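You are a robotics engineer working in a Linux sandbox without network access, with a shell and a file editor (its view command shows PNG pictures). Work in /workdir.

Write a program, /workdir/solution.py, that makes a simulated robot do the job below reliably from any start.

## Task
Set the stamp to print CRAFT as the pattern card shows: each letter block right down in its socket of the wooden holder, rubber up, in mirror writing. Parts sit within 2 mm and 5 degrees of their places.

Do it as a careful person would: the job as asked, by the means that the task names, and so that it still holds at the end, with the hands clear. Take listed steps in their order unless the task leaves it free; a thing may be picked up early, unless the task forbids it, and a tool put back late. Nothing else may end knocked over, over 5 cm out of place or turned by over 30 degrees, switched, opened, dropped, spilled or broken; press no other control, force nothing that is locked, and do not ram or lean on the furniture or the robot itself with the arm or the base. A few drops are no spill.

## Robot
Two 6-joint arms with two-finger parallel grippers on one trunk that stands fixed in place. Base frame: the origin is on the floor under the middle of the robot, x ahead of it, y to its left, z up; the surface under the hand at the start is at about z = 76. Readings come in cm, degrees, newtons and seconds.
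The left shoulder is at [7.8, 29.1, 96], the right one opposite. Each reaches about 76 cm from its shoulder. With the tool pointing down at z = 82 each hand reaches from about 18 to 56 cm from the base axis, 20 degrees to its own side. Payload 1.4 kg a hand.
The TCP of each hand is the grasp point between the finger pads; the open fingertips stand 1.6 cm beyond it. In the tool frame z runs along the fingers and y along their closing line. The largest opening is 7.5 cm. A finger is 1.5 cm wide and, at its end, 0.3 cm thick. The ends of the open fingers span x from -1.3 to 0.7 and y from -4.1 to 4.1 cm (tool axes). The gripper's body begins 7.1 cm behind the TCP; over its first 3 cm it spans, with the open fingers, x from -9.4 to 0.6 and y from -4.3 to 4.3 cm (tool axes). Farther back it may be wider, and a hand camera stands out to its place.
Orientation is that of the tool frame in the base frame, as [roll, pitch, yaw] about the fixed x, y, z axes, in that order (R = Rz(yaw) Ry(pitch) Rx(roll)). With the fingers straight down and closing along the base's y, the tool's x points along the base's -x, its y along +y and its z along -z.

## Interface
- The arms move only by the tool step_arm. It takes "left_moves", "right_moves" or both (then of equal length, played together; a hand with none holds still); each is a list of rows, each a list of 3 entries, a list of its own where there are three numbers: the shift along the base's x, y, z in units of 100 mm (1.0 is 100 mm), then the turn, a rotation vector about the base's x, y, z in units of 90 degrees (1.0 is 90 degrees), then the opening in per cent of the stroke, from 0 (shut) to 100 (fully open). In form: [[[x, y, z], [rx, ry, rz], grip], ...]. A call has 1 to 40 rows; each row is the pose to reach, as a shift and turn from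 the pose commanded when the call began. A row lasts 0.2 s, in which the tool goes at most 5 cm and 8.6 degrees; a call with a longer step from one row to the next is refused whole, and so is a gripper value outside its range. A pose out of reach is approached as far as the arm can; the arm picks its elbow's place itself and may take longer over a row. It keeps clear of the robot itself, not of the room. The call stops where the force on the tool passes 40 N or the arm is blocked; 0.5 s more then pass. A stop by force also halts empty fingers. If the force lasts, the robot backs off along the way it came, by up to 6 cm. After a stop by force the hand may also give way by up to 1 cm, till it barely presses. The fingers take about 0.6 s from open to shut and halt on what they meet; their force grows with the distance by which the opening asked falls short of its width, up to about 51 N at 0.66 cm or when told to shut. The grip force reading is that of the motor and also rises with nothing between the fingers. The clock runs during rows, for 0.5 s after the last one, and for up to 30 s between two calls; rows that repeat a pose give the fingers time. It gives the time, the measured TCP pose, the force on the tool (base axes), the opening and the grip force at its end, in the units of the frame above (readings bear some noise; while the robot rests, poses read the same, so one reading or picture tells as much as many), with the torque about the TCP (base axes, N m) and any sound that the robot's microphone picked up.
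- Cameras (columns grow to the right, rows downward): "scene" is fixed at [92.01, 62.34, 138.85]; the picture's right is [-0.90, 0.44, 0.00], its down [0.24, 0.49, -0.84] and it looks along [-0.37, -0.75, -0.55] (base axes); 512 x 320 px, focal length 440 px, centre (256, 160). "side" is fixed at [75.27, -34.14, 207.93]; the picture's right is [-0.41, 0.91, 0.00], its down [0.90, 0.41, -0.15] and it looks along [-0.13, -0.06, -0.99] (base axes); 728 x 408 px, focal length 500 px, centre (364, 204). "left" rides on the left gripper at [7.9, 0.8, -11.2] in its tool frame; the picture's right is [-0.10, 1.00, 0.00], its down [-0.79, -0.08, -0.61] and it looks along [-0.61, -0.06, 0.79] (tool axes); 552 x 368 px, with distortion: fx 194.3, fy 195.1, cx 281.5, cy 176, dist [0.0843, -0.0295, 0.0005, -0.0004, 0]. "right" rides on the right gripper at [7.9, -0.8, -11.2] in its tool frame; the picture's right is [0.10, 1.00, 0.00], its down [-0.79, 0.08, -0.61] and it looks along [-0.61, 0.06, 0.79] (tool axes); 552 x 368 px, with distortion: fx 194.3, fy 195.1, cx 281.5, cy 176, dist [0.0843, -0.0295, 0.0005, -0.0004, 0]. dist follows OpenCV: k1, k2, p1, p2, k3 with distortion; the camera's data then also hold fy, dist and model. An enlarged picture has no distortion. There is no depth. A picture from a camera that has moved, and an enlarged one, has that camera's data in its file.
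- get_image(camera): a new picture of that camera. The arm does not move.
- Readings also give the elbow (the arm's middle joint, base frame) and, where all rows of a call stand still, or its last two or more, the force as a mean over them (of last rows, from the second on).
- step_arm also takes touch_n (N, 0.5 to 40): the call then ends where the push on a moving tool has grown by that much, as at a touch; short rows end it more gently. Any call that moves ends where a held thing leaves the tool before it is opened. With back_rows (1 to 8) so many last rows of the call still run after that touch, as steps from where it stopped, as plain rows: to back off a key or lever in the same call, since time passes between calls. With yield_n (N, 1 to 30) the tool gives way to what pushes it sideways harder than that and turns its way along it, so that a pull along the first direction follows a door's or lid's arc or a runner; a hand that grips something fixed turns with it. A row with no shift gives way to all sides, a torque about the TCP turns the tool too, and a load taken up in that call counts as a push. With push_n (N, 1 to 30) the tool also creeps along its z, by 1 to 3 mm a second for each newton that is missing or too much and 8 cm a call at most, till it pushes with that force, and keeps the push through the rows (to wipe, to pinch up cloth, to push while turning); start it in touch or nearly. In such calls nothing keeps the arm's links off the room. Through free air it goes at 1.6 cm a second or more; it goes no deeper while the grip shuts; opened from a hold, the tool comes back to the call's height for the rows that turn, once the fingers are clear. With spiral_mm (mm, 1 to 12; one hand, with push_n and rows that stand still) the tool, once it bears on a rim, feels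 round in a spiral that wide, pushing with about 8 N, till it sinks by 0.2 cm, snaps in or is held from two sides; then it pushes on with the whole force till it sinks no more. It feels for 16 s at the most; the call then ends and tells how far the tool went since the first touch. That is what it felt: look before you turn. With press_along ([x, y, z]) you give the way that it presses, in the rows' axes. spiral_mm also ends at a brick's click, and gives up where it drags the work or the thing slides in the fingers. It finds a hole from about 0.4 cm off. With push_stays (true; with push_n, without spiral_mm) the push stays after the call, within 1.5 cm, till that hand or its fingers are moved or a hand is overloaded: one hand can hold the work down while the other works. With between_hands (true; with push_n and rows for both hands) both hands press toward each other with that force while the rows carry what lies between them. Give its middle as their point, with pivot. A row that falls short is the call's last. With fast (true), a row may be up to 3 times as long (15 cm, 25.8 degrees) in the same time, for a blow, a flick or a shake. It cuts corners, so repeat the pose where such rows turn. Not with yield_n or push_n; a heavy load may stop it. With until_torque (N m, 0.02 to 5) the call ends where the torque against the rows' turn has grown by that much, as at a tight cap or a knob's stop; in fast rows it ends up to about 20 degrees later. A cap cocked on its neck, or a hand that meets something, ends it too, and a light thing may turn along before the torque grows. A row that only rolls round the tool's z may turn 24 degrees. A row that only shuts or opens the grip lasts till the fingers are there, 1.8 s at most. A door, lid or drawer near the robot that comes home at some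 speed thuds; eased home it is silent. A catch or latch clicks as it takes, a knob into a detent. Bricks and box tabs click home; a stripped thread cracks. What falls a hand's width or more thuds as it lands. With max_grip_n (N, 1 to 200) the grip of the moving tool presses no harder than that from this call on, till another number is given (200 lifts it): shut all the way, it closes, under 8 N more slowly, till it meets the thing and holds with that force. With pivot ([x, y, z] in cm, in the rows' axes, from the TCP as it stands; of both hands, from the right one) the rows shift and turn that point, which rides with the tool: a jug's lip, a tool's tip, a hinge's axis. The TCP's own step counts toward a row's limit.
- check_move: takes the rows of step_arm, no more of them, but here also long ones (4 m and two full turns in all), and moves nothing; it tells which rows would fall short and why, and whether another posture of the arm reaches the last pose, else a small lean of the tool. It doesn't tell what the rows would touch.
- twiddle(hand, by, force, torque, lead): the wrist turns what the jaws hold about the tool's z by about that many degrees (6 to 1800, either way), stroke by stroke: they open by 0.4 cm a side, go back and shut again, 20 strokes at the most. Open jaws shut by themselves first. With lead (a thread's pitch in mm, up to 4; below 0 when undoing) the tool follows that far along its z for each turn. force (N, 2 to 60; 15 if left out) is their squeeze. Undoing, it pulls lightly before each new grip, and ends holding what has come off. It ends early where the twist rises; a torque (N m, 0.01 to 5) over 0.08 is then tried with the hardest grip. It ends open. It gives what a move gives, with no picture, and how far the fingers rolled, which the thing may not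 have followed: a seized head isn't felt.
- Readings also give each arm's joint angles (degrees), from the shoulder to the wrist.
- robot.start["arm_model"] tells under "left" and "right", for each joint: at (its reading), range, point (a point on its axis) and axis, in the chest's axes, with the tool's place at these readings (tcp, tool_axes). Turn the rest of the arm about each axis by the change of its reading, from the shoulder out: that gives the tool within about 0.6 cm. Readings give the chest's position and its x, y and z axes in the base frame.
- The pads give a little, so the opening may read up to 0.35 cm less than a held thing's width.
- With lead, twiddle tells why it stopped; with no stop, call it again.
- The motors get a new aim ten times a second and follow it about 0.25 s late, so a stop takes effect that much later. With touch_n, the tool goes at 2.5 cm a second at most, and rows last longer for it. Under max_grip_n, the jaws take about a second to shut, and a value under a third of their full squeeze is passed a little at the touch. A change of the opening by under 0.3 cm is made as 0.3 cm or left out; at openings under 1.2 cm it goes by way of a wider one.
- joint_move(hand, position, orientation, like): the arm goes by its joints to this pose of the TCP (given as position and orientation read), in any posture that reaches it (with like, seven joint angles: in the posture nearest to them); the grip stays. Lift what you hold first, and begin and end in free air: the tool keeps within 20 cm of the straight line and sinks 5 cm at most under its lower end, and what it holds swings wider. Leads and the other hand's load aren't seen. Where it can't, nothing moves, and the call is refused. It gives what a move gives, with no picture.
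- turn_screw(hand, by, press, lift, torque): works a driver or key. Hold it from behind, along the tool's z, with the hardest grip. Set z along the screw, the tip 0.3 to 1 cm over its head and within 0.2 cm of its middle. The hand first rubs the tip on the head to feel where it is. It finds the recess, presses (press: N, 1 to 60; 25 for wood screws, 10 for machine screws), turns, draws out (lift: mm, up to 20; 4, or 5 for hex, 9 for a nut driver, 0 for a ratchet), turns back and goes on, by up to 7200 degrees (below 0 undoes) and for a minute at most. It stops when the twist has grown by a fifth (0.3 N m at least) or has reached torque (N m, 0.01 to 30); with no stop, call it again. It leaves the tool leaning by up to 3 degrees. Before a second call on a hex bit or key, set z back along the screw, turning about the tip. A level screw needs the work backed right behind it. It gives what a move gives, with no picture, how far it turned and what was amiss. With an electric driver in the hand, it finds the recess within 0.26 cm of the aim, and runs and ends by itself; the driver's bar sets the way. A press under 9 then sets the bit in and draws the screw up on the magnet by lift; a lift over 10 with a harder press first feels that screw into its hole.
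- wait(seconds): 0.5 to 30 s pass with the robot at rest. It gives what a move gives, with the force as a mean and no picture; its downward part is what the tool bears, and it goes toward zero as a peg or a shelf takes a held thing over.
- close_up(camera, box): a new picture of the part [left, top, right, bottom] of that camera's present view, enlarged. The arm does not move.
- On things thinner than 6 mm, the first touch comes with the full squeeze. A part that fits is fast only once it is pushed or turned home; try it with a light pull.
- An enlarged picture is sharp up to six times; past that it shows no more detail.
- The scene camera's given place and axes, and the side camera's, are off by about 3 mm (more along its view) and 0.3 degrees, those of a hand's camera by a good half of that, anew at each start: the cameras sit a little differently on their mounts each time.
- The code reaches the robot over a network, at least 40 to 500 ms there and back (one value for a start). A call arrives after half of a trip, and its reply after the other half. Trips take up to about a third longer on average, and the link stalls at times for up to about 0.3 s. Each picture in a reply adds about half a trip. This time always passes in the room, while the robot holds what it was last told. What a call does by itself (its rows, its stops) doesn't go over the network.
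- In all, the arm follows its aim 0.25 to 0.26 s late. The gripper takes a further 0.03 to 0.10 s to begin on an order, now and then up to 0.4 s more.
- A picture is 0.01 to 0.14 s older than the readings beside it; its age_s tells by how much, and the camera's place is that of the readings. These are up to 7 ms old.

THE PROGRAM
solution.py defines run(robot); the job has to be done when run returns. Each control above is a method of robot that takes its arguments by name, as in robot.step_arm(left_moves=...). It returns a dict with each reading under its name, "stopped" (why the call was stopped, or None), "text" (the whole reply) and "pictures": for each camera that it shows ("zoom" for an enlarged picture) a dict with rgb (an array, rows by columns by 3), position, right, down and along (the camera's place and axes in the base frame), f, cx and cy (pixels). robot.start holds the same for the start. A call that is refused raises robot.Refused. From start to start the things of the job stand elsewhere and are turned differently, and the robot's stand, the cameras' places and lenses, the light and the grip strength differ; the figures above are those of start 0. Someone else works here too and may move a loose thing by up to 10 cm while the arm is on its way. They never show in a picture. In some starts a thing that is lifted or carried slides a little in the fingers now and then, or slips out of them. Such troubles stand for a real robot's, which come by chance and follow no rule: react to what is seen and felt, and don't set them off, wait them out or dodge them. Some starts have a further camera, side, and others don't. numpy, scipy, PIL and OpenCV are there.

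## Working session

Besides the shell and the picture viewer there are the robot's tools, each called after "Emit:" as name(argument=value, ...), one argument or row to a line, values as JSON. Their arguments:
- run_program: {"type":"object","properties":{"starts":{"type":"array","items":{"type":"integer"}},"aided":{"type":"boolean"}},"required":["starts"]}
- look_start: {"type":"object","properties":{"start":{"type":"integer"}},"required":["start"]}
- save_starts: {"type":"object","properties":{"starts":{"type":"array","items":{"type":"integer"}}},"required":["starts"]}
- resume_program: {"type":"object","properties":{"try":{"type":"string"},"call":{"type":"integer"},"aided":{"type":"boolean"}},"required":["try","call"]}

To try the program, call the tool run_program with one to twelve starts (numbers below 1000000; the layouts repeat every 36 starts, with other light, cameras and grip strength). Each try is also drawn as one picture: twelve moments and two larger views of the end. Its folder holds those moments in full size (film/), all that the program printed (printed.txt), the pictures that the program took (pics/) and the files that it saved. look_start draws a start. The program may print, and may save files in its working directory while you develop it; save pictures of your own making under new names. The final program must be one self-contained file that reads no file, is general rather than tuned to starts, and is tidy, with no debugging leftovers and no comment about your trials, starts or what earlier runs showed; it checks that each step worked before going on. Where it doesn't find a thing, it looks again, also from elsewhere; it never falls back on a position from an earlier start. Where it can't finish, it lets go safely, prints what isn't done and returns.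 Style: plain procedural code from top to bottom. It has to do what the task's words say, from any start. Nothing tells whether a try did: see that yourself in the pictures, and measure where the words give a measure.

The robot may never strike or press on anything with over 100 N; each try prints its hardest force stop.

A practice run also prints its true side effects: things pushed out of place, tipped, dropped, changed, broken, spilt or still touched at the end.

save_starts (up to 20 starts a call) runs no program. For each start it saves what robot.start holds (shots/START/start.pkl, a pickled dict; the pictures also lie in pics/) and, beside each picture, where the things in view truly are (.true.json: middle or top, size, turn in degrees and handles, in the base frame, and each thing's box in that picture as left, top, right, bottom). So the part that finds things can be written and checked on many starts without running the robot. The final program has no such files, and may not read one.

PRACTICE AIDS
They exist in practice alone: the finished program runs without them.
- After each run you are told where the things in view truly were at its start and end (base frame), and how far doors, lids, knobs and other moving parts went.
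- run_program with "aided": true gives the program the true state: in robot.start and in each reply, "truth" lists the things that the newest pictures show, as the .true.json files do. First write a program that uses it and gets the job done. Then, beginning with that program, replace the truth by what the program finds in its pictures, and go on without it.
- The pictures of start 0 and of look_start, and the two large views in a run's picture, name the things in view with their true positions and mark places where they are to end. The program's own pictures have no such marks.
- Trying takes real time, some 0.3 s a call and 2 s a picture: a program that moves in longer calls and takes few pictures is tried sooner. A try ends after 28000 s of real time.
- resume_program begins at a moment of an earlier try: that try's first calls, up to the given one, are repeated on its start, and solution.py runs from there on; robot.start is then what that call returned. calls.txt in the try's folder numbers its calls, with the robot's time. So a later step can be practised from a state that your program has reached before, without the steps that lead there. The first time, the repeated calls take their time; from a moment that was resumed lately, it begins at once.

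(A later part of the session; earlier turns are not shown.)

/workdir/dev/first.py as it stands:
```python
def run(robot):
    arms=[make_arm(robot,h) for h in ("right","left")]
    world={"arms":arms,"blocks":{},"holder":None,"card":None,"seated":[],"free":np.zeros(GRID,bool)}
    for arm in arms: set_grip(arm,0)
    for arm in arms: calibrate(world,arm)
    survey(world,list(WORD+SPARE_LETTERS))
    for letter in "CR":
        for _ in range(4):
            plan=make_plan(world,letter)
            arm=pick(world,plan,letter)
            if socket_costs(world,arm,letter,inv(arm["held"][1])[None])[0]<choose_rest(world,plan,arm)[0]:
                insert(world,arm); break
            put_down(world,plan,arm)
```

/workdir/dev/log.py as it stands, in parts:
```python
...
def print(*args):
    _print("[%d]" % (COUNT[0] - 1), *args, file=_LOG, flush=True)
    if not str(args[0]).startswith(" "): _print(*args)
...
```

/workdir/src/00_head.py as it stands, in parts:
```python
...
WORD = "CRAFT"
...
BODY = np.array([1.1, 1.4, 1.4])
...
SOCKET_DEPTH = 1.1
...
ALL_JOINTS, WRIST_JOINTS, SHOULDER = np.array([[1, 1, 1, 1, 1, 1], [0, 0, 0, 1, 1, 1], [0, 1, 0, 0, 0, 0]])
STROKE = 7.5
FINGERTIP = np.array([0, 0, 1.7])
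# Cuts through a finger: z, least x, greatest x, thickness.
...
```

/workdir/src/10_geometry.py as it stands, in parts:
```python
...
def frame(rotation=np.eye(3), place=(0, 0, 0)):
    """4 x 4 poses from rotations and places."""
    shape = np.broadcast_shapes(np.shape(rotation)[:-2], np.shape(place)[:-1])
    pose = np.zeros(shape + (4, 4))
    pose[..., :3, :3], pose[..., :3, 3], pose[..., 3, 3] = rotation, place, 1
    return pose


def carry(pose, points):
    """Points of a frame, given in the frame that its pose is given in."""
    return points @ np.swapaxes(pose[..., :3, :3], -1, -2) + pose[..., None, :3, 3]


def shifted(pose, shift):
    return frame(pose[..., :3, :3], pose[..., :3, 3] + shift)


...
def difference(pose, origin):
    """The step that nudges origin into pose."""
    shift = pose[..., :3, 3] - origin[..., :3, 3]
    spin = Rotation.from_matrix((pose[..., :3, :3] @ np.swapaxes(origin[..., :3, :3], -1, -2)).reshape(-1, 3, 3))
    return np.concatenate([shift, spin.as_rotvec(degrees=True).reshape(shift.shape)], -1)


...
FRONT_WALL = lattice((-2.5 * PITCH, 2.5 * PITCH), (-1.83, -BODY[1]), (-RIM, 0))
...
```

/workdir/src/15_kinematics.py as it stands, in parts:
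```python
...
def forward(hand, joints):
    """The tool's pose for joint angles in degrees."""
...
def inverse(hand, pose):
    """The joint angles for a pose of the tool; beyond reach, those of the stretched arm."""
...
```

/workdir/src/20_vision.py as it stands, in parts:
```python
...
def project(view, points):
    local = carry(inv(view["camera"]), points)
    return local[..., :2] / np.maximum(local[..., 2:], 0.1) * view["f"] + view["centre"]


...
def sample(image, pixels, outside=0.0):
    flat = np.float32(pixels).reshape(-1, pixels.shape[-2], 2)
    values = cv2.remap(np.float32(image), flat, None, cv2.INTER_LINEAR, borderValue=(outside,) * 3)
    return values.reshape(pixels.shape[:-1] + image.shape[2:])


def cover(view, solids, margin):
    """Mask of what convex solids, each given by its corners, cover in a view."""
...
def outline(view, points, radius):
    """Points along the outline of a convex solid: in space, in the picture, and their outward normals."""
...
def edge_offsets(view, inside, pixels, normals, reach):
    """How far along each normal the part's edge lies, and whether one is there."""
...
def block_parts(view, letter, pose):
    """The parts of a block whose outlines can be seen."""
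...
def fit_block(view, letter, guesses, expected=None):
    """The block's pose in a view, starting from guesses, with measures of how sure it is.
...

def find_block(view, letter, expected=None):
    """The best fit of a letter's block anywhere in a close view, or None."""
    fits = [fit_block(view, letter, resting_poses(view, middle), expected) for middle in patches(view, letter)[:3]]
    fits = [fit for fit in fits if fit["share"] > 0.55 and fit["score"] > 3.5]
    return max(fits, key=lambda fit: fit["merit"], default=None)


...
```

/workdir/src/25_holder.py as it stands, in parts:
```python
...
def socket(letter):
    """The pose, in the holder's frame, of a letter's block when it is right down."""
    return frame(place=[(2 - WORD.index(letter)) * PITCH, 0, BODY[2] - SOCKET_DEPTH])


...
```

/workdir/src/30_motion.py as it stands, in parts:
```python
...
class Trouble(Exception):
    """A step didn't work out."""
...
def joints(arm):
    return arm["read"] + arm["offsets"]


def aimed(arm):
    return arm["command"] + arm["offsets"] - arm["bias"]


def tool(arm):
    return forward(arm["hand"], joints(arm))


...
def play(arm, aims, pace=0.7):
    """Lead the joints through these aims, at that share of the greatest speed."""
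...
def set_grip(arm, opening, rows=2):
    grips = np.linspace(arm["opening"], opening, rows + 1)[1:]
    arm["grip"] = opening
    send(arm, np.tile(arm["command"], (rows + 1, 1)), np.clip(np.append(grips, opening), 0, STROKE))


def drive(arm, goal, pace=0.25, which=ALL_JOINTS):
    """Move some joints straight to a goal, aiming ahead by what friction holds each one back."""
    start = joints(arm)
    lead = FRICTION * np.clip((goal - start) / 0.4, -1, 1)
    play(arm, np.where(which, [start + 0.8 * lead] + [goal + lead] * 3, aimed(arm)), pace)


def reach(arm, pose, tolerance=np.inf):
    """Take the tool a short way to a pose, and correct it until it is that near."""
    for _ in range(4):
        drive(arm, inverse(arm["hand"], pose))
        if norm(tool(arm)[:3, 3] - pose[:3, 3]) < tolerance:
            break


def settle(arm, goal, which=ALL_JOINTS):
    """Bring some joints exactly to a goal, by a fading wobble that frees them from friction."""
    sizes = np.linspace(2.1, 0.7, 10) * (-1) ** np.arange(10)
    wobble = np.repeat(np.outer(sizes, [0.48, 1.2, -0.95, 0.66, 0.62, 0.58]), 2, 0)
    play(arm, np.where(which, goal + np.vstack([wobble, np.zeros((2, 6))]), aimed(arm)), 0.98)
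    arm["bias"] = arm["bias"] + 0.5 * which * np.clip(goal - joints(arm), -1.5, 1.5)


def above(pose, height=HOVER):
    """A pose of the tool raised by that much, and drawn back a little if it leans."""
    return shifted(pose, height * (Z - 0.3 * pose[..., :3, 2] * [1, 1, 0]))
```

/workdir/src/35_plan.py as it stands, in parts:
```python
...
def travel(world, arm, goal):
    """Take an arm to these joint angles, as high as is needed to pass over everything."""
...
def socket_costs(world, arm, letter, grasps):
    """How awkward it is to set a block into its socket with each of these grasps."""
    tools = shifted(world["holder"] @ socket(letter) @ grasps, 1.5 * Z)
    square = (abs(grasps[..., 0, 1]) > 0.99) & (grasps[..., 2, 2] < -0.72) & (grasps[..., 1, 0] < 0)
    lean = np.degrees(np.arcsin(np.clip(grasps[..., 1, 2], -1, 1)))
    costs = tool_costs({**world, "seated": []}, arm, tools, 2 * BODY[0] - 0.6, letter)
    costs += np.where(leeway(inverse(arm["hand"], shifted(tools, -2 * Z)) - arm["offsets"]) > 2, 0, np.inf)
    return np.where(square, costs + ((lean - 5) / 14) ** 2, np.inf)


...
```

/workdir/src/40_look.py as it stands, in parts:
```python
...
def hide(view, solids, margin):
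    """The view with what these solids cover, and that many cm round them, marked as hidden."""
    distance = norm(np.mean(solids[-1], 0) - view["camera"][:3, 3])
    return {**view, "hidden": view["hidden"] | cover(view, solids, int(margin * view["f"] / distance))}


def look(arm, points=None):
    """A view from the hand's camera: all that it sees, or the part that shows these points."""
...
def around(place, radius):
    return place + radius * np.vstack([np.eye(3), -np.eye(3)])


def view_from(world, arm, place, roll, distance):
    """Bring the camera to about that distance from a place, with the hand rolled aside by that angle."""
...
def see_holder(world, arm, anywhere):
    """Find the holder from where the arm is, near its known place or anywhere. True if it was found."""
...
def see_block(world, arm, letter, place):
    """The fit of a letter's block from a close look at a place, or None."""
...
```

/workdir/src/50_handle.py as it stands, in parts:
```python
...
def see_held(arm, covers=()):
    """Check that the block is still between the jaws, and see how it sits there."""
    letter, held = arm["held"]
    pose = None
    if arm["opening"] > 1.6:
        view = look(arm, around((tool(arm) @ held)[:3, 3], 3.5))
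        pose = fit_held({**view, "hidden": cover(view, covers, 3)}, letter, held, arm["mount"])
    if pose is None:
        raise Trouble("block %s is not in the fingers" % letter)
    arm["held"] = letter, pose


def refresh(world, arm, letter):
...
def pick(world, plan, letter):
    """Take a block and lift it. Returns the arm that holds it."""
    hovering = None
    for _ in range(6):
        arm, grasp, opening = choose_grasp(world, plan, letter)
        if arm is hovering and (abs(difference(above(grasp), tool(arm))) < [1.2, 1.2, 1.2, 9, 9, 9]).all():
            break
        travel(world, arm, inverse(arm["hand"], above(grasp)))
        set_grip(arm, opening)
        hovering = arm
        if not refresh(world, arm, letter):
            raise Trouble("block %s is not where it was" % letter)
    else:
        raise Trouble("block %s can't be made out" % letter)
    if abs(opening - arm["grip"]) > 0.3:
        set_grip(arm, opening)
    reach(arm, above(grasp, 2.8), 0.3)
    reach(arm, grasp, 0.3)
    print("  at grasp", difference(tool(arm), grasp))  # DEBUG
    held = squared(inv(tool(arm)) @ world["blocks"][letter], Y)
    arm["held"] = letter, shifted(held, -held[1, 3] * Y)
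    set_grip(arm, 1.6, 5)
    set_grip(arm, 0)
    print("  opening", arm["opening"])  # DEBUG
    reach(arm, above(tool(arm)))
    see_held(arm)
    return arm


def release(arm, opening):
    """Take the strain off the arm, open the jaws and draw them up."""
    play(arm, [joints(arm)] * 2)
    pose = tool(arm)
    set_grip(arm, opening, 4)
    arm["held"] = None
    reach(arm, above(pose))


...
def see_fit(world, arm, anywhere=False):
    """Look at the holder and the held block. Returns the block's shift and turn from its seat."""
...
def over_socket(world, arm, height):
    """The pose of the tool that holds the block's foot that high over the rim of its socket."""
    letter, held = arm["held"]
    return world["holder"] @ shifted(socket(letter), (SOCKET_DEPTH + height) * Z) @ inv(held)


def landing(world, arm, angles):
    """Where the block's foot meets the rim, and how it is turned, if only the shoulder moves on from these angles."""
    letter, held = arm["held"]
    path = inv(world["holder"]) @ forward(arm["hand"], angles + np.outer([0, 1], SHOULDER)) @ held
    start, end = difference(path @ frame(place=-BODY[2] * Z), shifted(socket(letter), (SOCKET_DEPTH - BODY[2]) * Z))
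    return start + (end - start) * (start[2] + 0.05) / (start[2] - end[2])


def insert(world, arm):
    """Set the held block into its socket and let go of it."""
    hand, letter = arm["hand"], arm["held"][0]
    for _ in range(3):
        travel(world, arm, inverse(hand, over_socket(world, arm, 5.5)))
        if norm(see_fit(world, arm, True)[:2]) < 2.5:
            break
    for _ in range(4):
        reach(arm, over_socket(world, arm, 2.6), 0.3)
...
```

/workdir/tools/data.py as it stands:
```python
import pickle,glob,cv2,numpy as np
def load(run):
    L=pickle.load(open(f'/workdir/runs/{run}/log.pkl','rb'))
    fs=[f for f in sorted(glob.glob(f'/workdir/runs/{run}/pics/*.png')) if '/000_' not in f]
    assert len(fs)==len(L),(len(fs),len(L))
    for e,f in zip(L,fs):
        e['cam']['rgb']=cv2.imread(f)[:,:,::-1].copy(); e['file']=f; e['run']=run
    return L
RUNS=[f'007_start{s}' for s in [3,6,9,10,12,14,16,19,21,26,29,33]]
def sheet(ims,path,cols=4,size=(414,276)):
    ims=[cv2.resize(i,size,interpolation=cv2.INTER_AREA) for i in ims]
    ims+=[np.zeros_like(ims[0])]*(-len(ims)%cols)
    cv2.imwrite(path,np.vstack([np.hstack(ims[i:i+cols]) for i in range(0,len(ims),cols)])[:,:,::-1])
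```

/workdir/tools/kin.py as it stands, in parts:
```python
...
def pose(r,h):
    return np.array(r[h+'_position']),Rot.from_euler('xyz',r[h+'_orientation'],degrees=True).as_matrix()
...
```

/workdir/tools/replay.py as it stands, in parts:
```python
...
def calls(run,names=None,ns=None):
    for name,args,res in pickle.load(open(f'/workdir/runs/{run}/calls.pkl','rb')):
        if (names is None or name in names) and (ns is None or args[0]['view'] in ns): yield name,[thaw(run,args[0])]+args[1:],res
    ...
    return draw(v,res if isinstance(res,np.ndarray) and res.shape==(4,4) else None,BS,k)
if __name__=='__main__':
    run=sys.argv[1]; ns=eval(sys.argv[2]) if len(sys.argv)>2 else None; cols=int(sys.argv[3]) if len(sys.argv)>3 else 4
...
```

View /workdir/out/a.png

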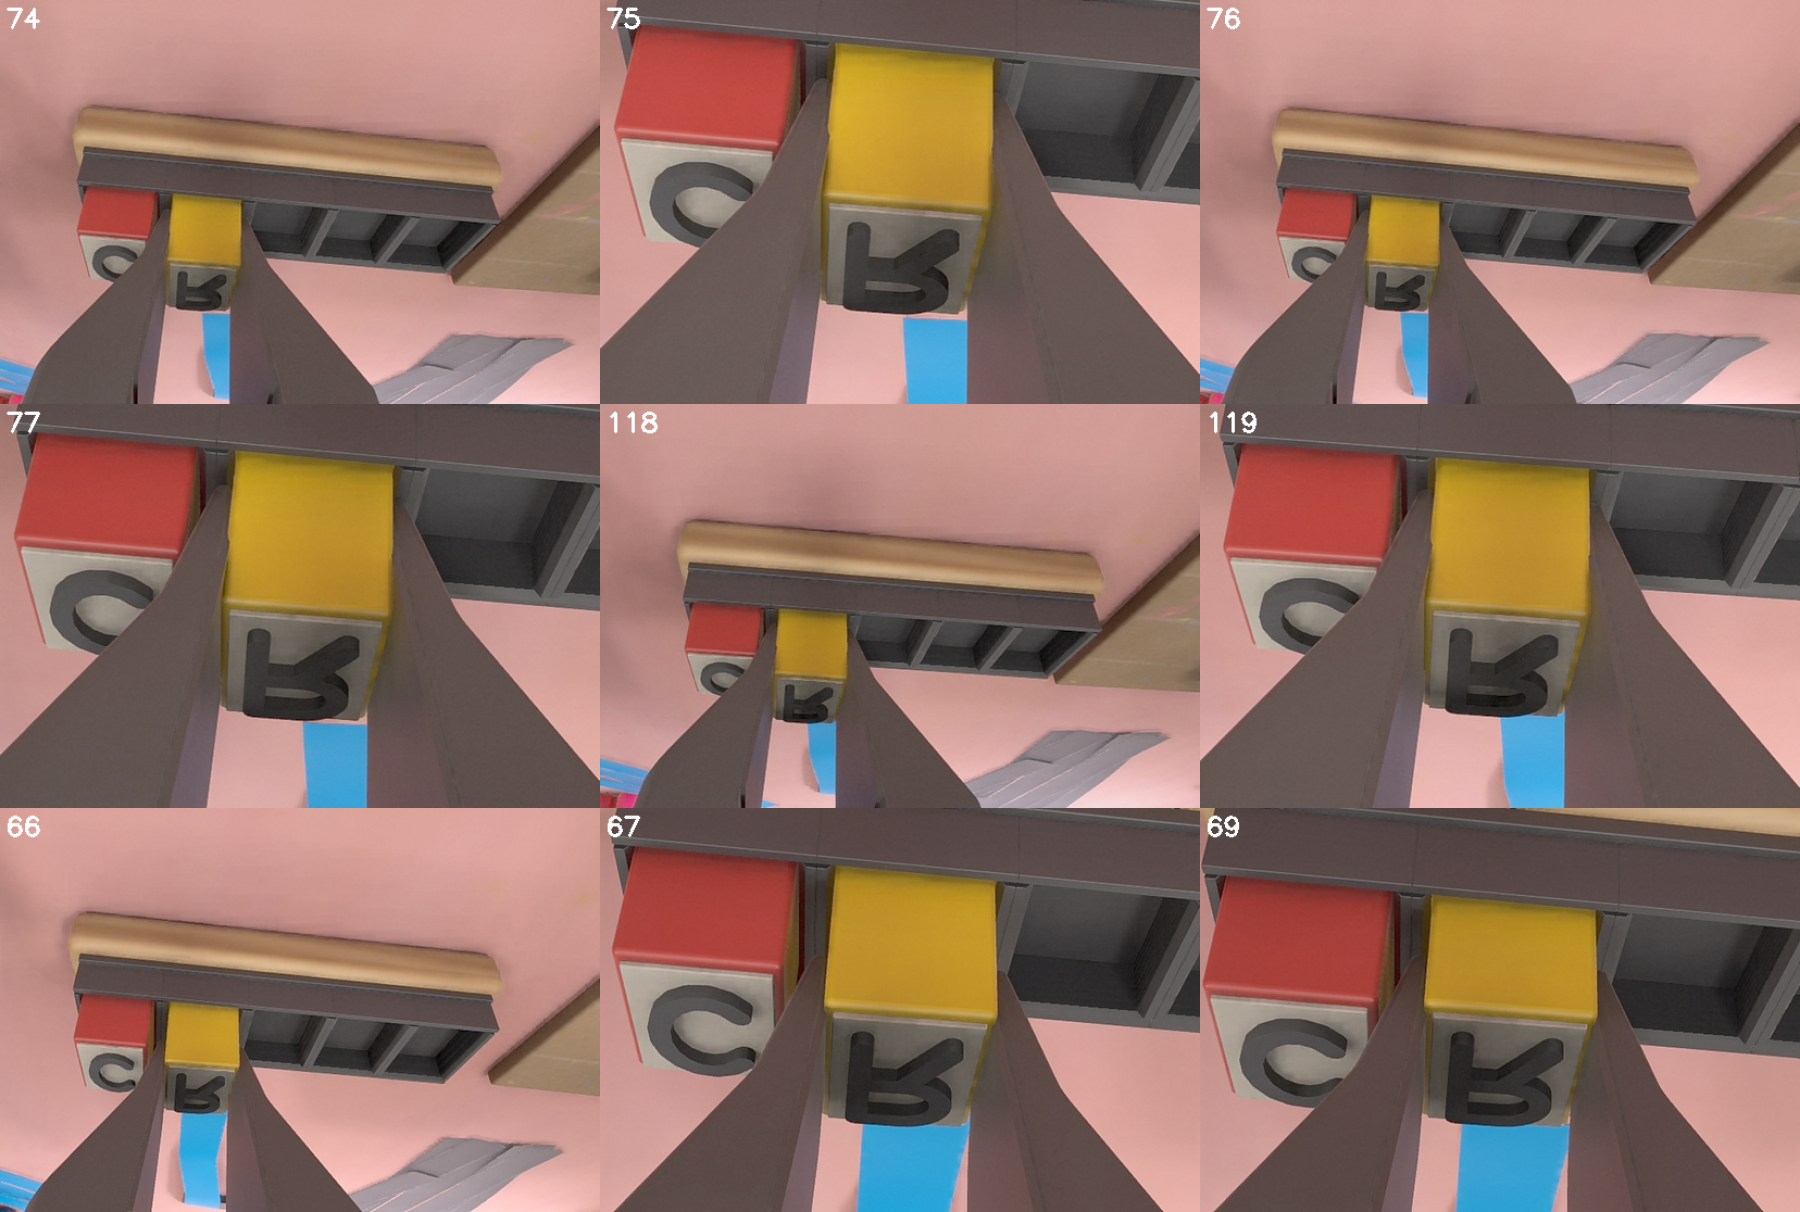

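```bash
cd /workdir && cat > tools/t_held.py <<'E'
import sys; sys.path.insert(0,'/workdir/tools')
from replay import *
for run in sys.argv[1:]:
    last=None
    for name,args,res in pickle.load(open(f'/workdir/runs/{run}/calls.pkl','rb')):
        if name=='fit_held' and res is not None:
            tip=carry(inv(res),np.array([[0.05,0,1.6]]))[0]
            if last is None or norm(tip-last)>.12: print(run,args[0]['view'],args[1],'tip in block',tip,'tool z',inv(res)[:3,2])
            last=tip
E
python3 tools/t_held.py 011_start0 011_start7; grep -E "saw|held" runs/011_start0/log.txt | sed -n '/^\[3[1-9]\]/p;/^\[6[0-7]\]/p' | cut -c1-200
```

```text
011_start0 33 C tip in block [0.13 0.43 0.24] tool z [-0.   -0.04 -1.  ]
011_start0 37 C tip in block [-0.14 -0.33  0.15] tool z [-0.    0.04 -1.  ]
011_start0 48 C tip in block [-0.13 -0.31  0.12] tool z [-0.    0.04 -1.  ]
011_start0 50 C tip in block [-0.15 -0.22  0.04] tool z [-0.01  0.06 -1.  ]
011_start0 52 C tip in block [-0.13 -0.31  0.12] tool z [-0.    0.04 -1.  ]
011_start0 54 C tip in block [-0.14 -0.22  0.04] tool z [-0.01  0.06 -1.  ]
011_start0 62 R tip in block [-0.13 -0.53 -0.62] tool z [ 0.01  0.35 -0.94]
011_start7 33 C tip in block [-0.09 -0.23  0.12] tool z [-0.    0.03 -1.  ]
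011_start7 40 C tip in block [-0.1  -0.11 -0.01] tool z [-0.01  0.05 -1.  ]
011_start7 42 C tip in block [-0.09 -0.19  0.08] tool z [-0.    0.03 -1.  ]
011_start7 56 R tip in block [-0.09 -0.47  0.26] tool z [-0.    0.38 -0.93]
[31]   saw F [32.99 12.01 77.8 ] [34.3  11.69 76.51] up [-0.06  0.1   0.99] share 0.90 merit 16.56 sure 20.21 match 0.90 score 12.06
[32]   saw C [31.55 -1.14 76.92] [31.46 -1.65 77.63] up [0.02 0.04 1.  ] share 0.67 merit 11.54 sure 9.78 match 0.90 score 7.74
[33]   held C [-0.3  -0.13  0.11 -0.26  2.54  0.11] free [-0.    0.    0.   -0.2  -0.   -0.12] share 0.76 share 0.75 merit 11.76 sure 9.31 match 0.73 score 8.07
[34]   held C [-0.01 -0.    0.01  0.1  -0.01 -0.04] free [-0.    0.    0.   -0.09  0.   -0.05] share 0.67 share 0.66 merit 11.20 sure 9.30 match 0.71 score 7.80
[35]   saw C [ 30.  -14.5  77.4] [ 29.53 -14.78  77.38] up [ 0. -0.  1.] share 0.66 merit 10.86 sure 9.77 match 0.83 score 7.21
[36]   saw C [ 29.54 -14.78  77.38] [ 29.59 -14.97  77.32] up [ 0.01 -0.04  1.  ] share 0.96 merit 11.97 sure 9.85 match 0.81 score 7.49
[37]   held C [-0.15 -0.14  0.17  0.21  2.62 -0.13] free [ 0.   -0.   -0.    0.12 -0.01  0.03] share 0.61 share 0.65 merit 11.42 sure 9.35 match 0.68 score 8.11
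[61]   saw R [52.64  0.76 77.26] [52.8   0.94 77.64] up [-0.02 -0.05  1.  ] share 0.64 merit 12.12 sure 8.20 match 0.84 score 8.52
[62]   held R [-0.44 -0.13 -0.42 -0.56  0.79  0.02] free [-0.    0.01  0.01 -0.36  0.02 -0.29] share 0.73 share 0.75 merit 11.75 sure 5.08 match 0.80 score 7.90
[65]   held R [ 0.01  0.   -0.02  0.05 -0.21 -0.03] free [-0.01  0.01  0.01 -0.31  0.06 -0.2 ] share 0.81 share 0.83 merit 12.55 sure 5.77 match 0.82 score 8.45
[67]   held R [ 0.   -0.   -0.    0.1   0.02 -0.  ] free [-0.01  0.01  0.01 -0.32  0.07 -0.17] share 0.81 share 0.83 merit 12.60 sure 5.54 match 0.82 score 8.46
```

```bash
cd /workdir && cat > tools/t_edges.py <<'E'
import sys; sys.path.insert(0,'/workdir/tools')
from replay import *
def edges(view,letter,pose,k=4,half=2.6):
    im=cv2.resize((np.clip(view['rgb'],0,1)**.7*255).astype(np.uint8),None,fx=k,fy=k,interpolation=cv2.INTER_CUBIC)
    for points,radius,inside,covers in block_parts(view,letter,pose):
        places,pixels,normals=outline(view,carry(pose,points),radius)
        gap,found,seen=edge_offsets(view,inside,pixels,normals,3)
        seen&=sample(view["hidden"]|cover(view,[carry(pose,c) for c in covers],2),pixels)<.5
        for p,n,g,f,s in zip(pixels,normals,gap,found,seen):
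            if s:
                cv2.circle(im,tuple(np.int32((p+.5)*k)),2,(0,255,255) if f else (255,0,255),-1)
                if f: cv2.line(im,tuple(np.int32((p+.5)*k)),tuple(np.int32((p+.5+4*g*n)*k)),(0,255,0),1)
    c=np.int32(project(view,pose[None,:3,3])[0]*k); h=int(half*k*view['f']/norm(pose[:3,3]-view['camera'][:3,3]))
    return cv2.copyMakeBorder(im,h,h,h,h,0)[c[1]:c[1]+2*h,c[0]:c[0]+2*h].copy()
if __name__=='__main__':
    ims=[]
    for a in sys.argv[1:]:
        run,ns=a.split(':')
        for n,args,res in calls(run,['fit_held','find_block'],eval('['+ns+']')):
            if n=='fit_held': ims.append(edges({**args[0],'camera':args[3]},args[1],res))
            else: ims.append(edges(args[0],args[1],res['pose']))
    sheet(ims,'out/a.png',3,(600,600))
E
python3 tools/t_edges.py 011_start0:32,48,50,61,65 011_start7:61
```

```text
(no output)
```

View /workdir/out/a.png

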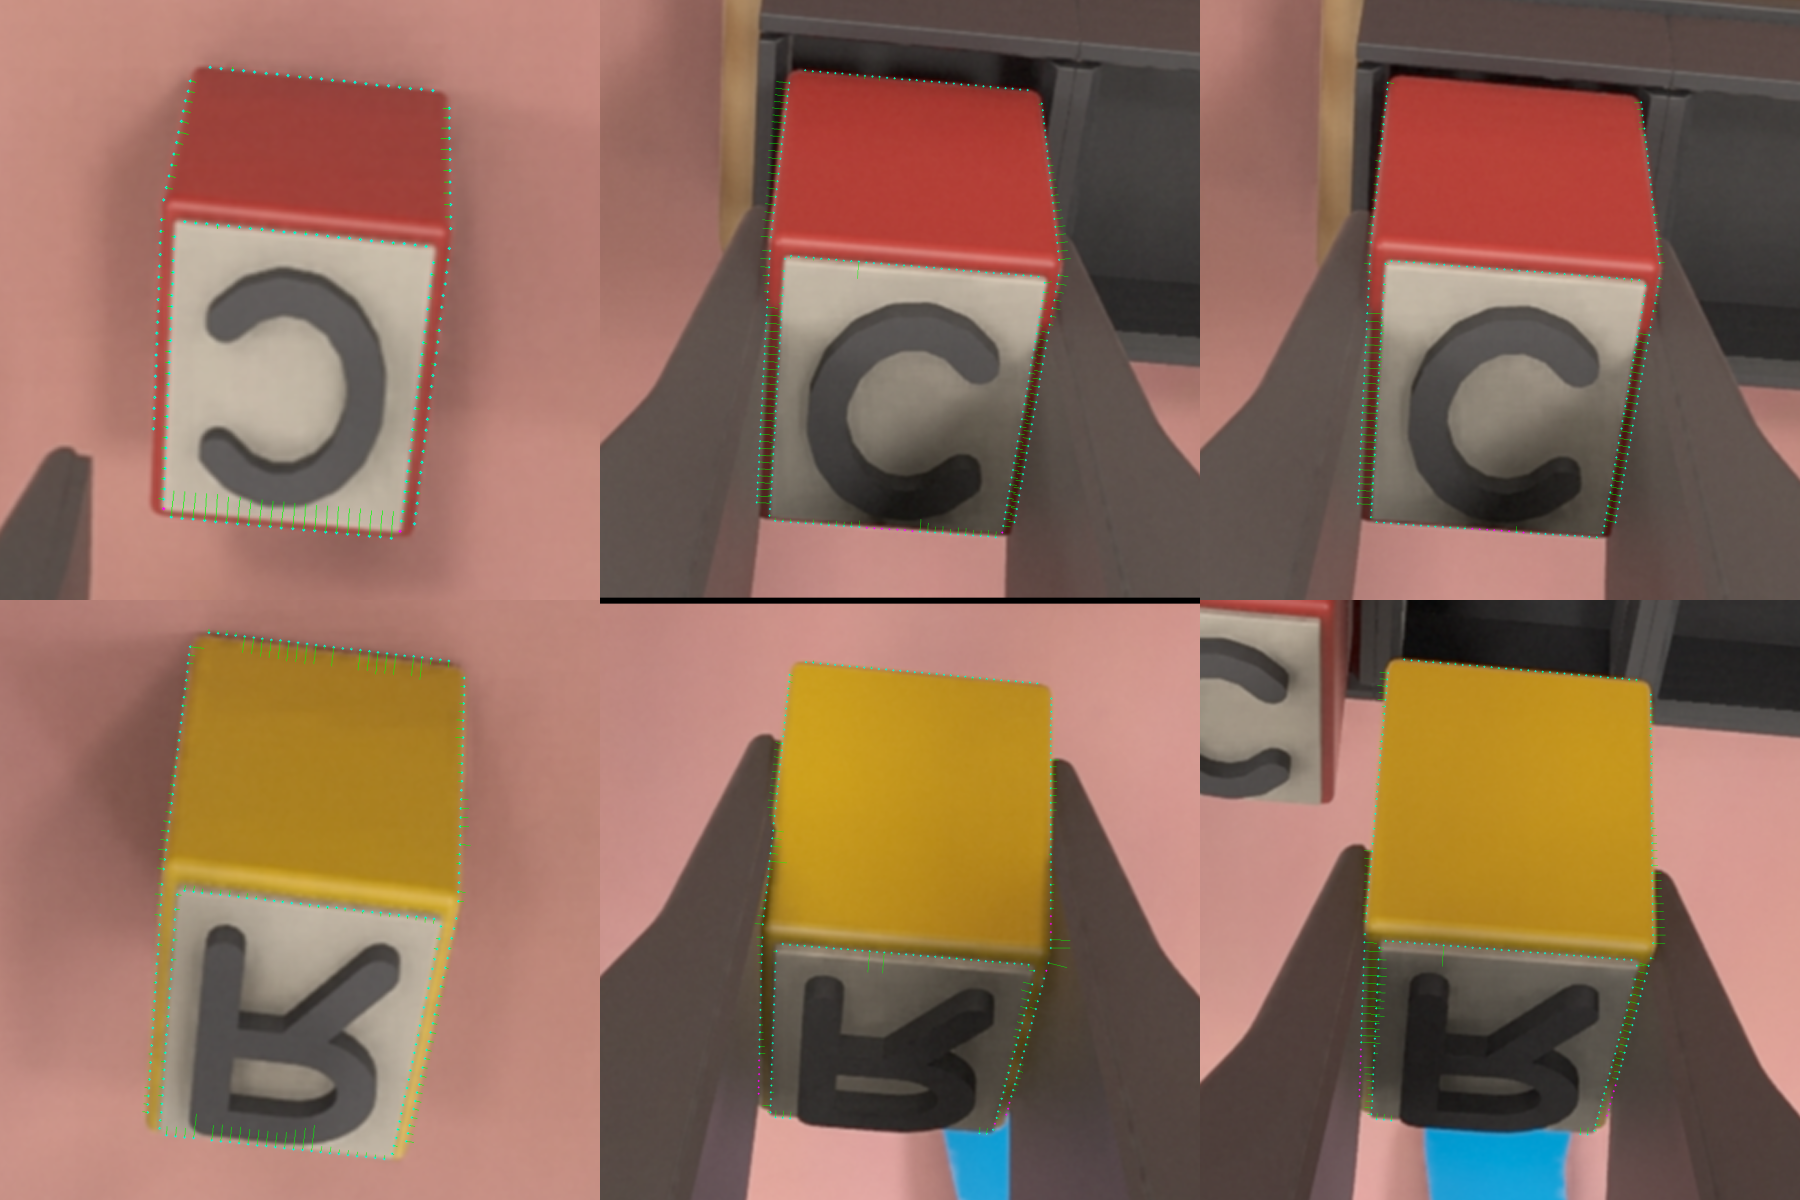

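```bash
cd /workdir && python3 - <<'E'
s=open('src/00_head.py').read()
s=s.replace('FINGERTIP = np.array([0, 0, 1.7])','FINGERTIP = np.array([0, 0, 1.8])')
open('src/00_head.py','w').write(s)
s=open('src/30_motion.py').read()
s=s.replace('''    play(arm, np.where(which, [start + 0.8 * lead] + [goal + lead] * 3, aimed(arm)), pace)
''','''    play(arm, np.where(which, [start + 0.8 * lead] + [goal + lead] * 4, aimed(arm)), pace)


def relax(arm):
    """Aim where the arm is, so that it neither presses nor creeps."""
    play(arm, [joints(arm)])
''')
open('src/30_motion.py','w').write(s)
s=open('src/35_plan.py').read()
s=s.replace('''& (grasps[..., 1, 0] < 0)
''','''& (grasps[..., 1, 0] < 0)
    square &= carry(grasps, FINGERTIP[None])[..., 0, 2] > -0.4
''')
open('src/35_plan.py','w').write(s)

s=open('src/50_handle.py').read()
s=s.replace('''    if pose is None:
        raise Trouble("block %s is not in the fingers" % letter)
    arm["held"] = letter, pose
''','''    if pose is None:
        raise Trouble("block %s is not in the fingers" % letter)
    if not covers or (abs(difference(pose, held)) > [0.2, 0.2, 0.2, 3, 3, 3]).any():
        arm["held"] = letter, pose
''')
s=s.replace('''    reach(arm, above(grasp, 2.8), 0.3)
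    reach(arm, grasp, 0.3)
    print("  at grasp", difference(tool(arm), grasp))  # DEBUG
''','''    reach(arm, above(grasp, 2.8), 0.3)
    reach(arm, above(grasp, 0.3), 0.3)
    relax(arm)
    block = world["blocks"][letter]
    fit = see_block(world, arm, letter, block[:3, 3])
    if not fit or norm(difference(fit["pose"], block)[:3]) > 1.2:
        reach(arm, above(grasp))
        raise Trouble("block %s is not between the fingers" % letter)
    grasp = shifted(grasp, difference(fit["pose"], block)[:3])
    world["blocks"][letter] = shifted(block, difference(fit["pose"], block)[:3])
    if norm(difference(grasp, tool(arm))[:3]) > 0.2:
        reach(arm, grasp, 0.2)
        relax(arm)
    print("  at grasp", difference(tool(arm), grasp), "seen shift", difference(fit["pose"], block))  # DEBUG
''')
s=s.replace('''    print("  opening", arm["opening"])  # DEBUG''','''    print("  opening", arm["opening"], difference(tool(arm), grasp))  # DEBUG''')
s=s.replace('''    play(arm, [joints(arm)] * 2)
    pose = tool(arm)''','''    relax(arm)
    pose = tool(arm)''')
a=s.index('def insert(')
s=s[:a]+'''def aim_at_socket(world, arm):
    """Turn the wrist until lowering the shoulder alone will take the block into its socket."""
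    for _ in range(5):
        relax(arm)
        height = see_fit(world, arm)[2] - SOCKET_DEPTH
        miss = landing(world, arm, joints(arm))
        print("  landing", miss, "height %.2f" % height)  # DEBUG
        if norm(miss[:2]) < 0.07 and abs(miss[5]) < 1:
            return
        if height < 0.35:
            lower(arm, height - 0.7)
        wrist = np.eye(6)[3:]
        step = least_squares(lambda step: landing(world, arm, joints(arm) + step @ wrist)[[0, 1, 5]], np.zeros(3)).x
        goal = joints(arm) + np.clip(step, -3, 3) @ wrist
        settle(arm, goal, WRIST_JOINTS)
        print("  settled", joints(arm) - goal, "step", step, "expect", landing(world, arm, joints(arm)))  # DEBUG


def lower(arm, depth):
    """Lower the tool by turning the shoulder alone, which leaves the other joints at rest."""
    slope = (forward(arm["hand"], joints(arm) + SHOULDER) - tool(arm))[2, 3]
    drive(arm, joints(arm) - SHOULDER * depth / slope, 0.1, SHOULDER)


def insert(world, arm):
    """Set the held block into its socket, as deep as the fingers fit beside its neighbour, and let go of it."""
    hand, letter = arm["hand"], arm["held"][0]
    for _ in range(3):
        travel(world, arm, inverse(hand, over_socket(world, arm, 5.5)))
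        if norm(see_fit(world, arm, True)[:2]) < 2.5:
            break
    for _ in range(4):
        reach(arm, over_socket(world, arm, 2.6), 0.3)
        see_fit(world, arm)
        reach(arm, over_socket(world, arm, 0.8))
        aim_at_socket(world, arm)
        height = (inv(world["holder"]) @ tool(arm) @ arm["held"][1])[2, 3] - BODY[2]
        lower(arm, height + 0.6)
        height = see_fit(world, arm)[2]
        if height > 0.7:
            drive(arm, inverse(hand, over_socket(world, arm, -1.2)), 0.1)
            height = see_fit(world, arm)[2]
        if height < 0.7:
            break
    else:
        raise Trouble("block %s doesn't go into its socket" % letter)
    print("  tip in block", carry(inv(arm["held"][1]), np.array([[0, 0, 1.6]])))  # DEBUG
    release(arm, 2 * BODY[0] + 0.6)
    world["seated"].append(letter)
    del world["blocks"][letter]
    see_seats(world, arm, [letter])


def fit_seated(view, letter, holder):
    """The pose of a block in or over its socket, or None."""
    guesses = holder @ socket(letter) @ frame(place=np.outer(np.arange(0, 1.3, 0.15), Z))
    fit = fit_block(view, letter, guesses, guesses[0])
    print("  seated", letter, difference(inv(holder) @ fit["pose"], socket(letter)), " ".join("%s %.2f" % item for item in list(fit.items())[1:]))  # DEBUG
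    return fit["pose"]


def see_seats(world, arm, letters):
    see_holder(world, arm, False)
    for letter in letters:
        view = look(arm, around((world["holder"] @ socket(letter))[:3, 3], 4))
        fit_seated(hide(view, [carry(world["holder"], FRONT_WALL)], 0.05), letter, world["holder"])


'''
open('src/50_handle.py','w').write(s)
s=open('dev/first.py').read().replace('"CR"','WORD')
s+='''    arm=arms[0]; set_grip(arm,0)
    for d in (25,18):
        view_from(world,arm,world["holder"][:3,3],0,d); see_seats(world,arm,WORD)
'''
open('dev/first.py','w').write(s)
E
python3 tools/build.py 50 dev/first.py dev/log.py && python3 -c "import solution"; rm -f log.txt
```

```text
(no output)
```

Emit:
run_program(
  starts=[0,7,19],
  aided=true,
)

```text
start 0: the program crashed; ended at 413 s after 248 calls; force stops 0; side effects: letter f is still touched; picture: runs/012_start0/film.png
truly, at the start (base frame, cm): stamp holder middle [44.1, -3.9, 77.5], turned -89.0 degrees; red letter block middle [32.1, -1.8, 77.5], turned 83.0 degrees; yellow letter block middle [53.2, 0.6, 77.5], turned -49.0 degrees; blue letter block middle [48.7, 23.3, 78.3], turned 163.0 degrees; green letter block middle [34.6, 11.9, 77.5], turned -167.0 degrees; orange letter block middle [46.5, 18.6, 78.3], turned -96.0 degrees; white letter block middle [40.5, 16.0, 78.3], turned -82.0 degrees; letter board middle [43.5, 16.1, 76.4], turned -88.0 degrees; purple letter block middle [46.5, 13.7, 78.3], turned 2.0 degrees; stamp pattern card middle [43.1, -26.0, 81.5], turned -83.0 degrees; pen cap middle [56.6, 30.6, 76.6], turned -169.0 degrees; felt pen middle [55.6, 35.9, 76.6], turned -169.0 degrees
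truly, at the end (base frame, cm): stamp holder middle [43.8, -4.3, 77.5], turned -90.0 degrees; red letter block middle [43.8, -9.8, 79.5], turned -90.0 degrees; yellow letter block middle [43.9, -7.1, 79.5], turned -90.0 degrees; blue letter block middle [43.8, -4.3, 79.5], turned -90.0 degrees; green letter block middle [44.0, -1.8, 81.2], turned -89.0 degrees; orange letter block middle [46.5, 18.6, 78.3], turned -96.0 degrees; purple letter block middle [46.5, 13.7, 78.3], turned 2.0 degrees; white letter block middle [40.5, 16.0, 78.3], turned -82.0 degrees; letter board middle [43.5, 16.1, 76.4], turned -88.0 degrees; stamp pattern card middle [43.1, -26.0, 81.5], turned -83.0 degrees; folded paper strip middle [67.5, -2.7, 76.4], its own corners [[57.0, -5.8, 76.0], [72.1, -3.3, 76.2], [75.2, 0.2, 76.3], [56.7, -3.1, 76.1]], 94% lying open; paper strip middle [71.5, 11.5, 76.1], its own corners [[86.4, 10.8, 76.2], [56.9, 14.7, 76.2], [56.6, 12.0, 76.1], [86.0, 8.2, 76.1]], 100% lying open; folded paper strip middle [73.9, 4.5, 76.5], its own corners [[73.3, 12.8, 76.3], [71.9, -3.5, 76.2], [74.9, 0.2, 76.3], [76.6, 15.2, 76.1]], 94% lying open; paper strip middle [71.8, 12.4, 76.1], its own corners [[86.5, 14.0, 76.3], [56.9, 13.2, 76.1], [57.0, 10.6, 76.1], [86.6, 11.8, 76.2]], 100% lying open; paper strip middle [71.7, 15.2, 76.0], its own corners [[86.5, 16.9, 76.1], [56.8, 16.0, 76.1], [56.9, 13.4, 76.1], [86.6, 14.3, 76.1]], 100% lying open; paper strip middle [72.4, -18.9, 76.1], its own corners [[81.3, -6.8, 76.1], [61.8, -29.4, 76.1], [63.7, -31.1, 76.1], [83.1, -8.5, 76.1]], 100% lying open
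truly, parts that move: peg's sprung half turns from 0 (shut) to 14 (open) degrees: -0 at the start, -0 to -0 on the way, -0 at the end
Traceback (most recent call last):
  File "solution.py", line 1241, in run
    try: _run(robot)
         ~~~~^^^^^^^
  File "solution.py", line 1204, in run
    insert(world,arm); break
    ~~~~~~^^^^^^^^^^^
  File "solution.py", line 1160, in insert
    aim_at_socket(world, arm)
    ~~~~~~~~~~~~~^^^^^^^^^^^^
  File "solution.py", line 1129, in aim_at_socket
    height = see_fit(world, arm)[2] - SOCKET_DEPTH
             ~~~~~~~^^^^^^^^^^^^
  File "solution.py", line 1104, in see_fit
    see_held(arm, [carry(world["holder"], FRONT_WALL)])
    ~~~~~~~~^^^^^^^^^^^^^^^^^^^^^^^^^^^^^^^^^^^^^^^^^^^
  File "solution.py", line 1007, in see_held
    raise Trouble("block %s is not in the fingers" % letter)
<run_path>.Trouble: block F is not in the fingers

start 7: the program crashed; ended at 403 s after 222 calls; force stops 0; side effects: letter f is still touched; picture: runs/012_start7/film.png
truly, at the start (base frame, cm): stamp holder middle [45.8, -5.6, 77.5], turned -87.0 degrees; red letter block middle [29.4, -2.5, 77.5], turned -142.0 degrees; yellow letter block middle [53.4, -2.6, 77.5], turned -122.0 degrees; blue letter block middle [42.4, 25.2, 78.3], turned -12.0 degrees; green letter block middle [38.4, 20.1, 78.3], turned 163.0 degrees; orange letter block middle [46.7, 18.1, 78.3], turned -97.0 degrees; white letter block middle [40.6, 15.7, 78.3], turned -83.0 degrees; purple letter block middle [46.5, 13.2, 78.3], turned 1.0 degrees; letter board middle [43.6, 15.7, 76.4], turned -89.0 degrees; stamp pattern card middle [40.6, -31.1, 81.5], turned -79.0 degrees; pen cap middle [57.4, 28.0, 76.6], turned -172.0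 degrees; felt pen middle [56.6, 33.4, 76.6], turned -172.0 degrees; folded paper strip middle [66.6, -5.9, 76.4], its own corners [[55.9, -8.4, 76.0], [71.1, -6.6, 76.2], [74.4, -3.3, 76.3], [55.8, -5.7, 76.1]], 94% lying open
truly, at the end (base frame, cm): stamp holder middle [45.8, -6.2, 77.5], turned -87.0 degrees; red letter block middle [46.1, -11.7, 79.5], turned -87.0 degrees; yellow letter block middle [46.0, -9.0, 79.5], turned -87.0 degrees; blue letter block middle [45.8, -6.2, 79.5], turned -87.0 degrees; green letter block middle [38.6, 20.1, 83.3], turned 163.0 degrees; orange letter block middle [46.7, 18.1, 78.3], turned -97.0 degrees; white letter block middle [40.6, 15.7, 78.3], turned -83.0 degrees; letter board middle [43.6, 15.7, 76.4], turned -89.0 degrees; purple letter block middle [46.5, 13.2, 78.3], turned 1.0 degrees; pen cap middle [57.4, 28.0, 76.6], turned -172.0 degrees; felt pen middle [56.6, 33.4, 76.6], turned -172.0 degrees; stamp pattern card middle [40.6, -31.1, 81.5], turned -79.0 degrees; peg's sprung half middle [67.0, 30.7, 77.1], turned to -0.0 degrees (shut 0.0, open 14.0); clothes peg middle [66.8, 31.3, 76.4], turned -71.0 degrees; paper strip middle [71.2, 17.3, 76.1], its own corners [[85.1, 21.9, 76.1], [56.6, 15.2, 76.1], [57.2, 12.7, 76.0], [85.7, 19.3, 76.1]], 100% lying open; paper strip middle [71.1, 15.5, 76.1], its own corners [[85.6, 18.2, 76.1], [56.2, 15.0, 76.1], [56.7, 12.4, 76.3], [86.1, 15.6, 76.0]], 100% lying open
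truly, parts that move: peg's sprung half turns from 0 (shut) to 14 (open) degrees: -0 at the start, -0 to -0 on the way, -0 at the end
Traceback (most recent call last):
  File "solution.py", line 1241, in run
    try: _run(robot)
         ~~~~^^^^^^^
  File "solution.py", line 1202, in run
    arm=pick(world,plan,letter)
  File "solution.py", line 1063, in pick
    see_held(arm)
    ~~~~~~~~^^^^^
  File "solution.py", line 1007, in see_held
    raise Trouble("block %s is not in the fingers" % letter)
<run_path>.Trouble: block F is not in the fingers

start 19: the program crashed; ended at 88 s after 54 calls; force stops 0; side effects: none; picture: runs/012_start19/film.png
truly, at the start (base frame, cm): stamp holder middle [46.4, -18.9, 77.5], turned -89.0 degrees; red letter block middle [48.2, -8.5, 77.4], turned 6.0 degrees; yellow letter block middle [60.3, -10.1, 77.5], turned -111.0 degrees; blue letter block middle [52.2, 11.9, 77.5], turned 145.0 degrees; green letter block middle [38.2, 8.6, 78.3], turned -176.0 degrees; orange letter block middle [44.4, 6.8, 78.3], turned -91.0 degrees; stamp pattern card middle [47.9, -40.7, 81.5], turned -91.0 degrees; white letter block middle [38.7, 3.6, 78.3], turned -77.0 degrees; purple letter block middle [44.8, 1.9, 78.3], turned 7.0 degrees; felt pen middle [53.3, 23.0, 76.6], turned -168.0 degrees; letter board middle [41.7, 4.0, 76.4], turned -83.0 degrees; lamp head middle [67.6, 49.6, 106.1], turned to 27.6 degrees (shut -20.0, open 70.0); pen cap middle [54.4, 17.8, 76.6], turned -168.0 degrees; folded paper strip middle [65.8, -15.5, 76.4], its own corners [[55.3, -18.7, 76.0], [70.4, -15.9, 76.2], [73.4, -12.4, 76.3], [55.1, -16.0, 76.1]], 94% lying open; lamp switch middle [65.5, 45.8, 78.7], turned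 to 12.0 degrees (shut -12.0, open 12.0); work lamp middle [67.6, 49.4, 91.1], turned -77.0 degrees
truly, at the end (base frame, cm): stamp holder middle [46.4, -18.9, 77.5], turned -89.0 degrees; red letter block middle [48.2, -8.5, 77.4], turned 6.0 degrees; yellow letter block middle [60.3, -10.1, 77.5], turned -111.0 degrees; blue letter block middle [52.2, 11.9, 77.5], turned 145.0 degrees; green letter block middle [38.2, 8.6, 78.3], turned -176.0 degrees; orange letter block middle [44.4, 6.8, 78.3], turned -91.0 degrees; purple letter block middle [44.8, 1.9, 78.3], turned 7.0 degrees; letter board middle [41.7, 4.0, 76.4], turned -83.0 degrees; white letter block middle [38.7, 3.6, 78.3], turned -77.0 degrees; folded paper strip middle [65.8, -15.5, 76.4], its own corners [[55.3, -18.7, 76.0], [70.4, -15.9, 76.2], [73.4, -12.4, 76.3], [55.1, -16.0, 76.1]], 94% lying open; paper strip middle [69.6, -1.2, 76.1], its own corners [[84.5, -1.6, 76.2], [55.0, 1.8, 76.2], [54.6, -0.9, 76.1], [84.1, -4.2, 76.1]], 100% lying open; paper strip middle [69.8, -0.2, 76.1], its own corners [[84.6, 1.6, 76.3], [54.9, 0.3, 76.1], [55.1, -2.3, 76.1], [84.7, -0.6, 76.2]], 100% lying open; folded paper strip middle [72.0, -8.1, 76.5], its own corners [[71.3, 0.2, 76.3], [70.3, -16.1, 76.2], [73.1, -12.4, 76.3], [74.6, 2.7, 76.1]], 94% lying open; paper strip middle [69.7, 2.6, 76.0], its own corners [[84.5, 4.5, 76.1], [54.8, 3.2, 76.1], [54.9, 0.6, 76.1], [84.6, 1.9, 76.1]], 100% lying open; paper strip middle [69.6, 5.2, 76.1], its own corners [[84.3, 6.9, 76.1], [54.6, 5.8, 76.2], [54.8, 3.2, 76.2], [84.5, 4.6, 76.1]], 100% lying open; paper strip middle [68.9, 6.2, 76.1], its own corners [[83.2, 9.9, 76.1], [54.1, 4.7, 76.1], [54.7, 2.1, 76.3], [83.9, 7.3, 76.0]], 100% lying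 open
truly, parts that move: lamp head turns from -20 (shut) to 70 (open) degrees: 27.6 at the start, 27.6 to 27.6 on the way, 27.6 at the end; lamp switch turns from -12 (shut) to 12 (open) degrees: 12 at the start, 12 to 12 on the way, 12 at the end
Traceback (most recent call last):
  File "solution.py", line 1241, in run
    try: _run(robot)
         ~~~~^^^^^^^
  File "solution.py", line 1202, in run
    arm=pick(world,plan,letter)
  File "solution.py", line 1050, in pick
    raise Trouble("block %s is not between the fingers" % letter)
<run_path>.Trouble: block C is not between the fingers
```

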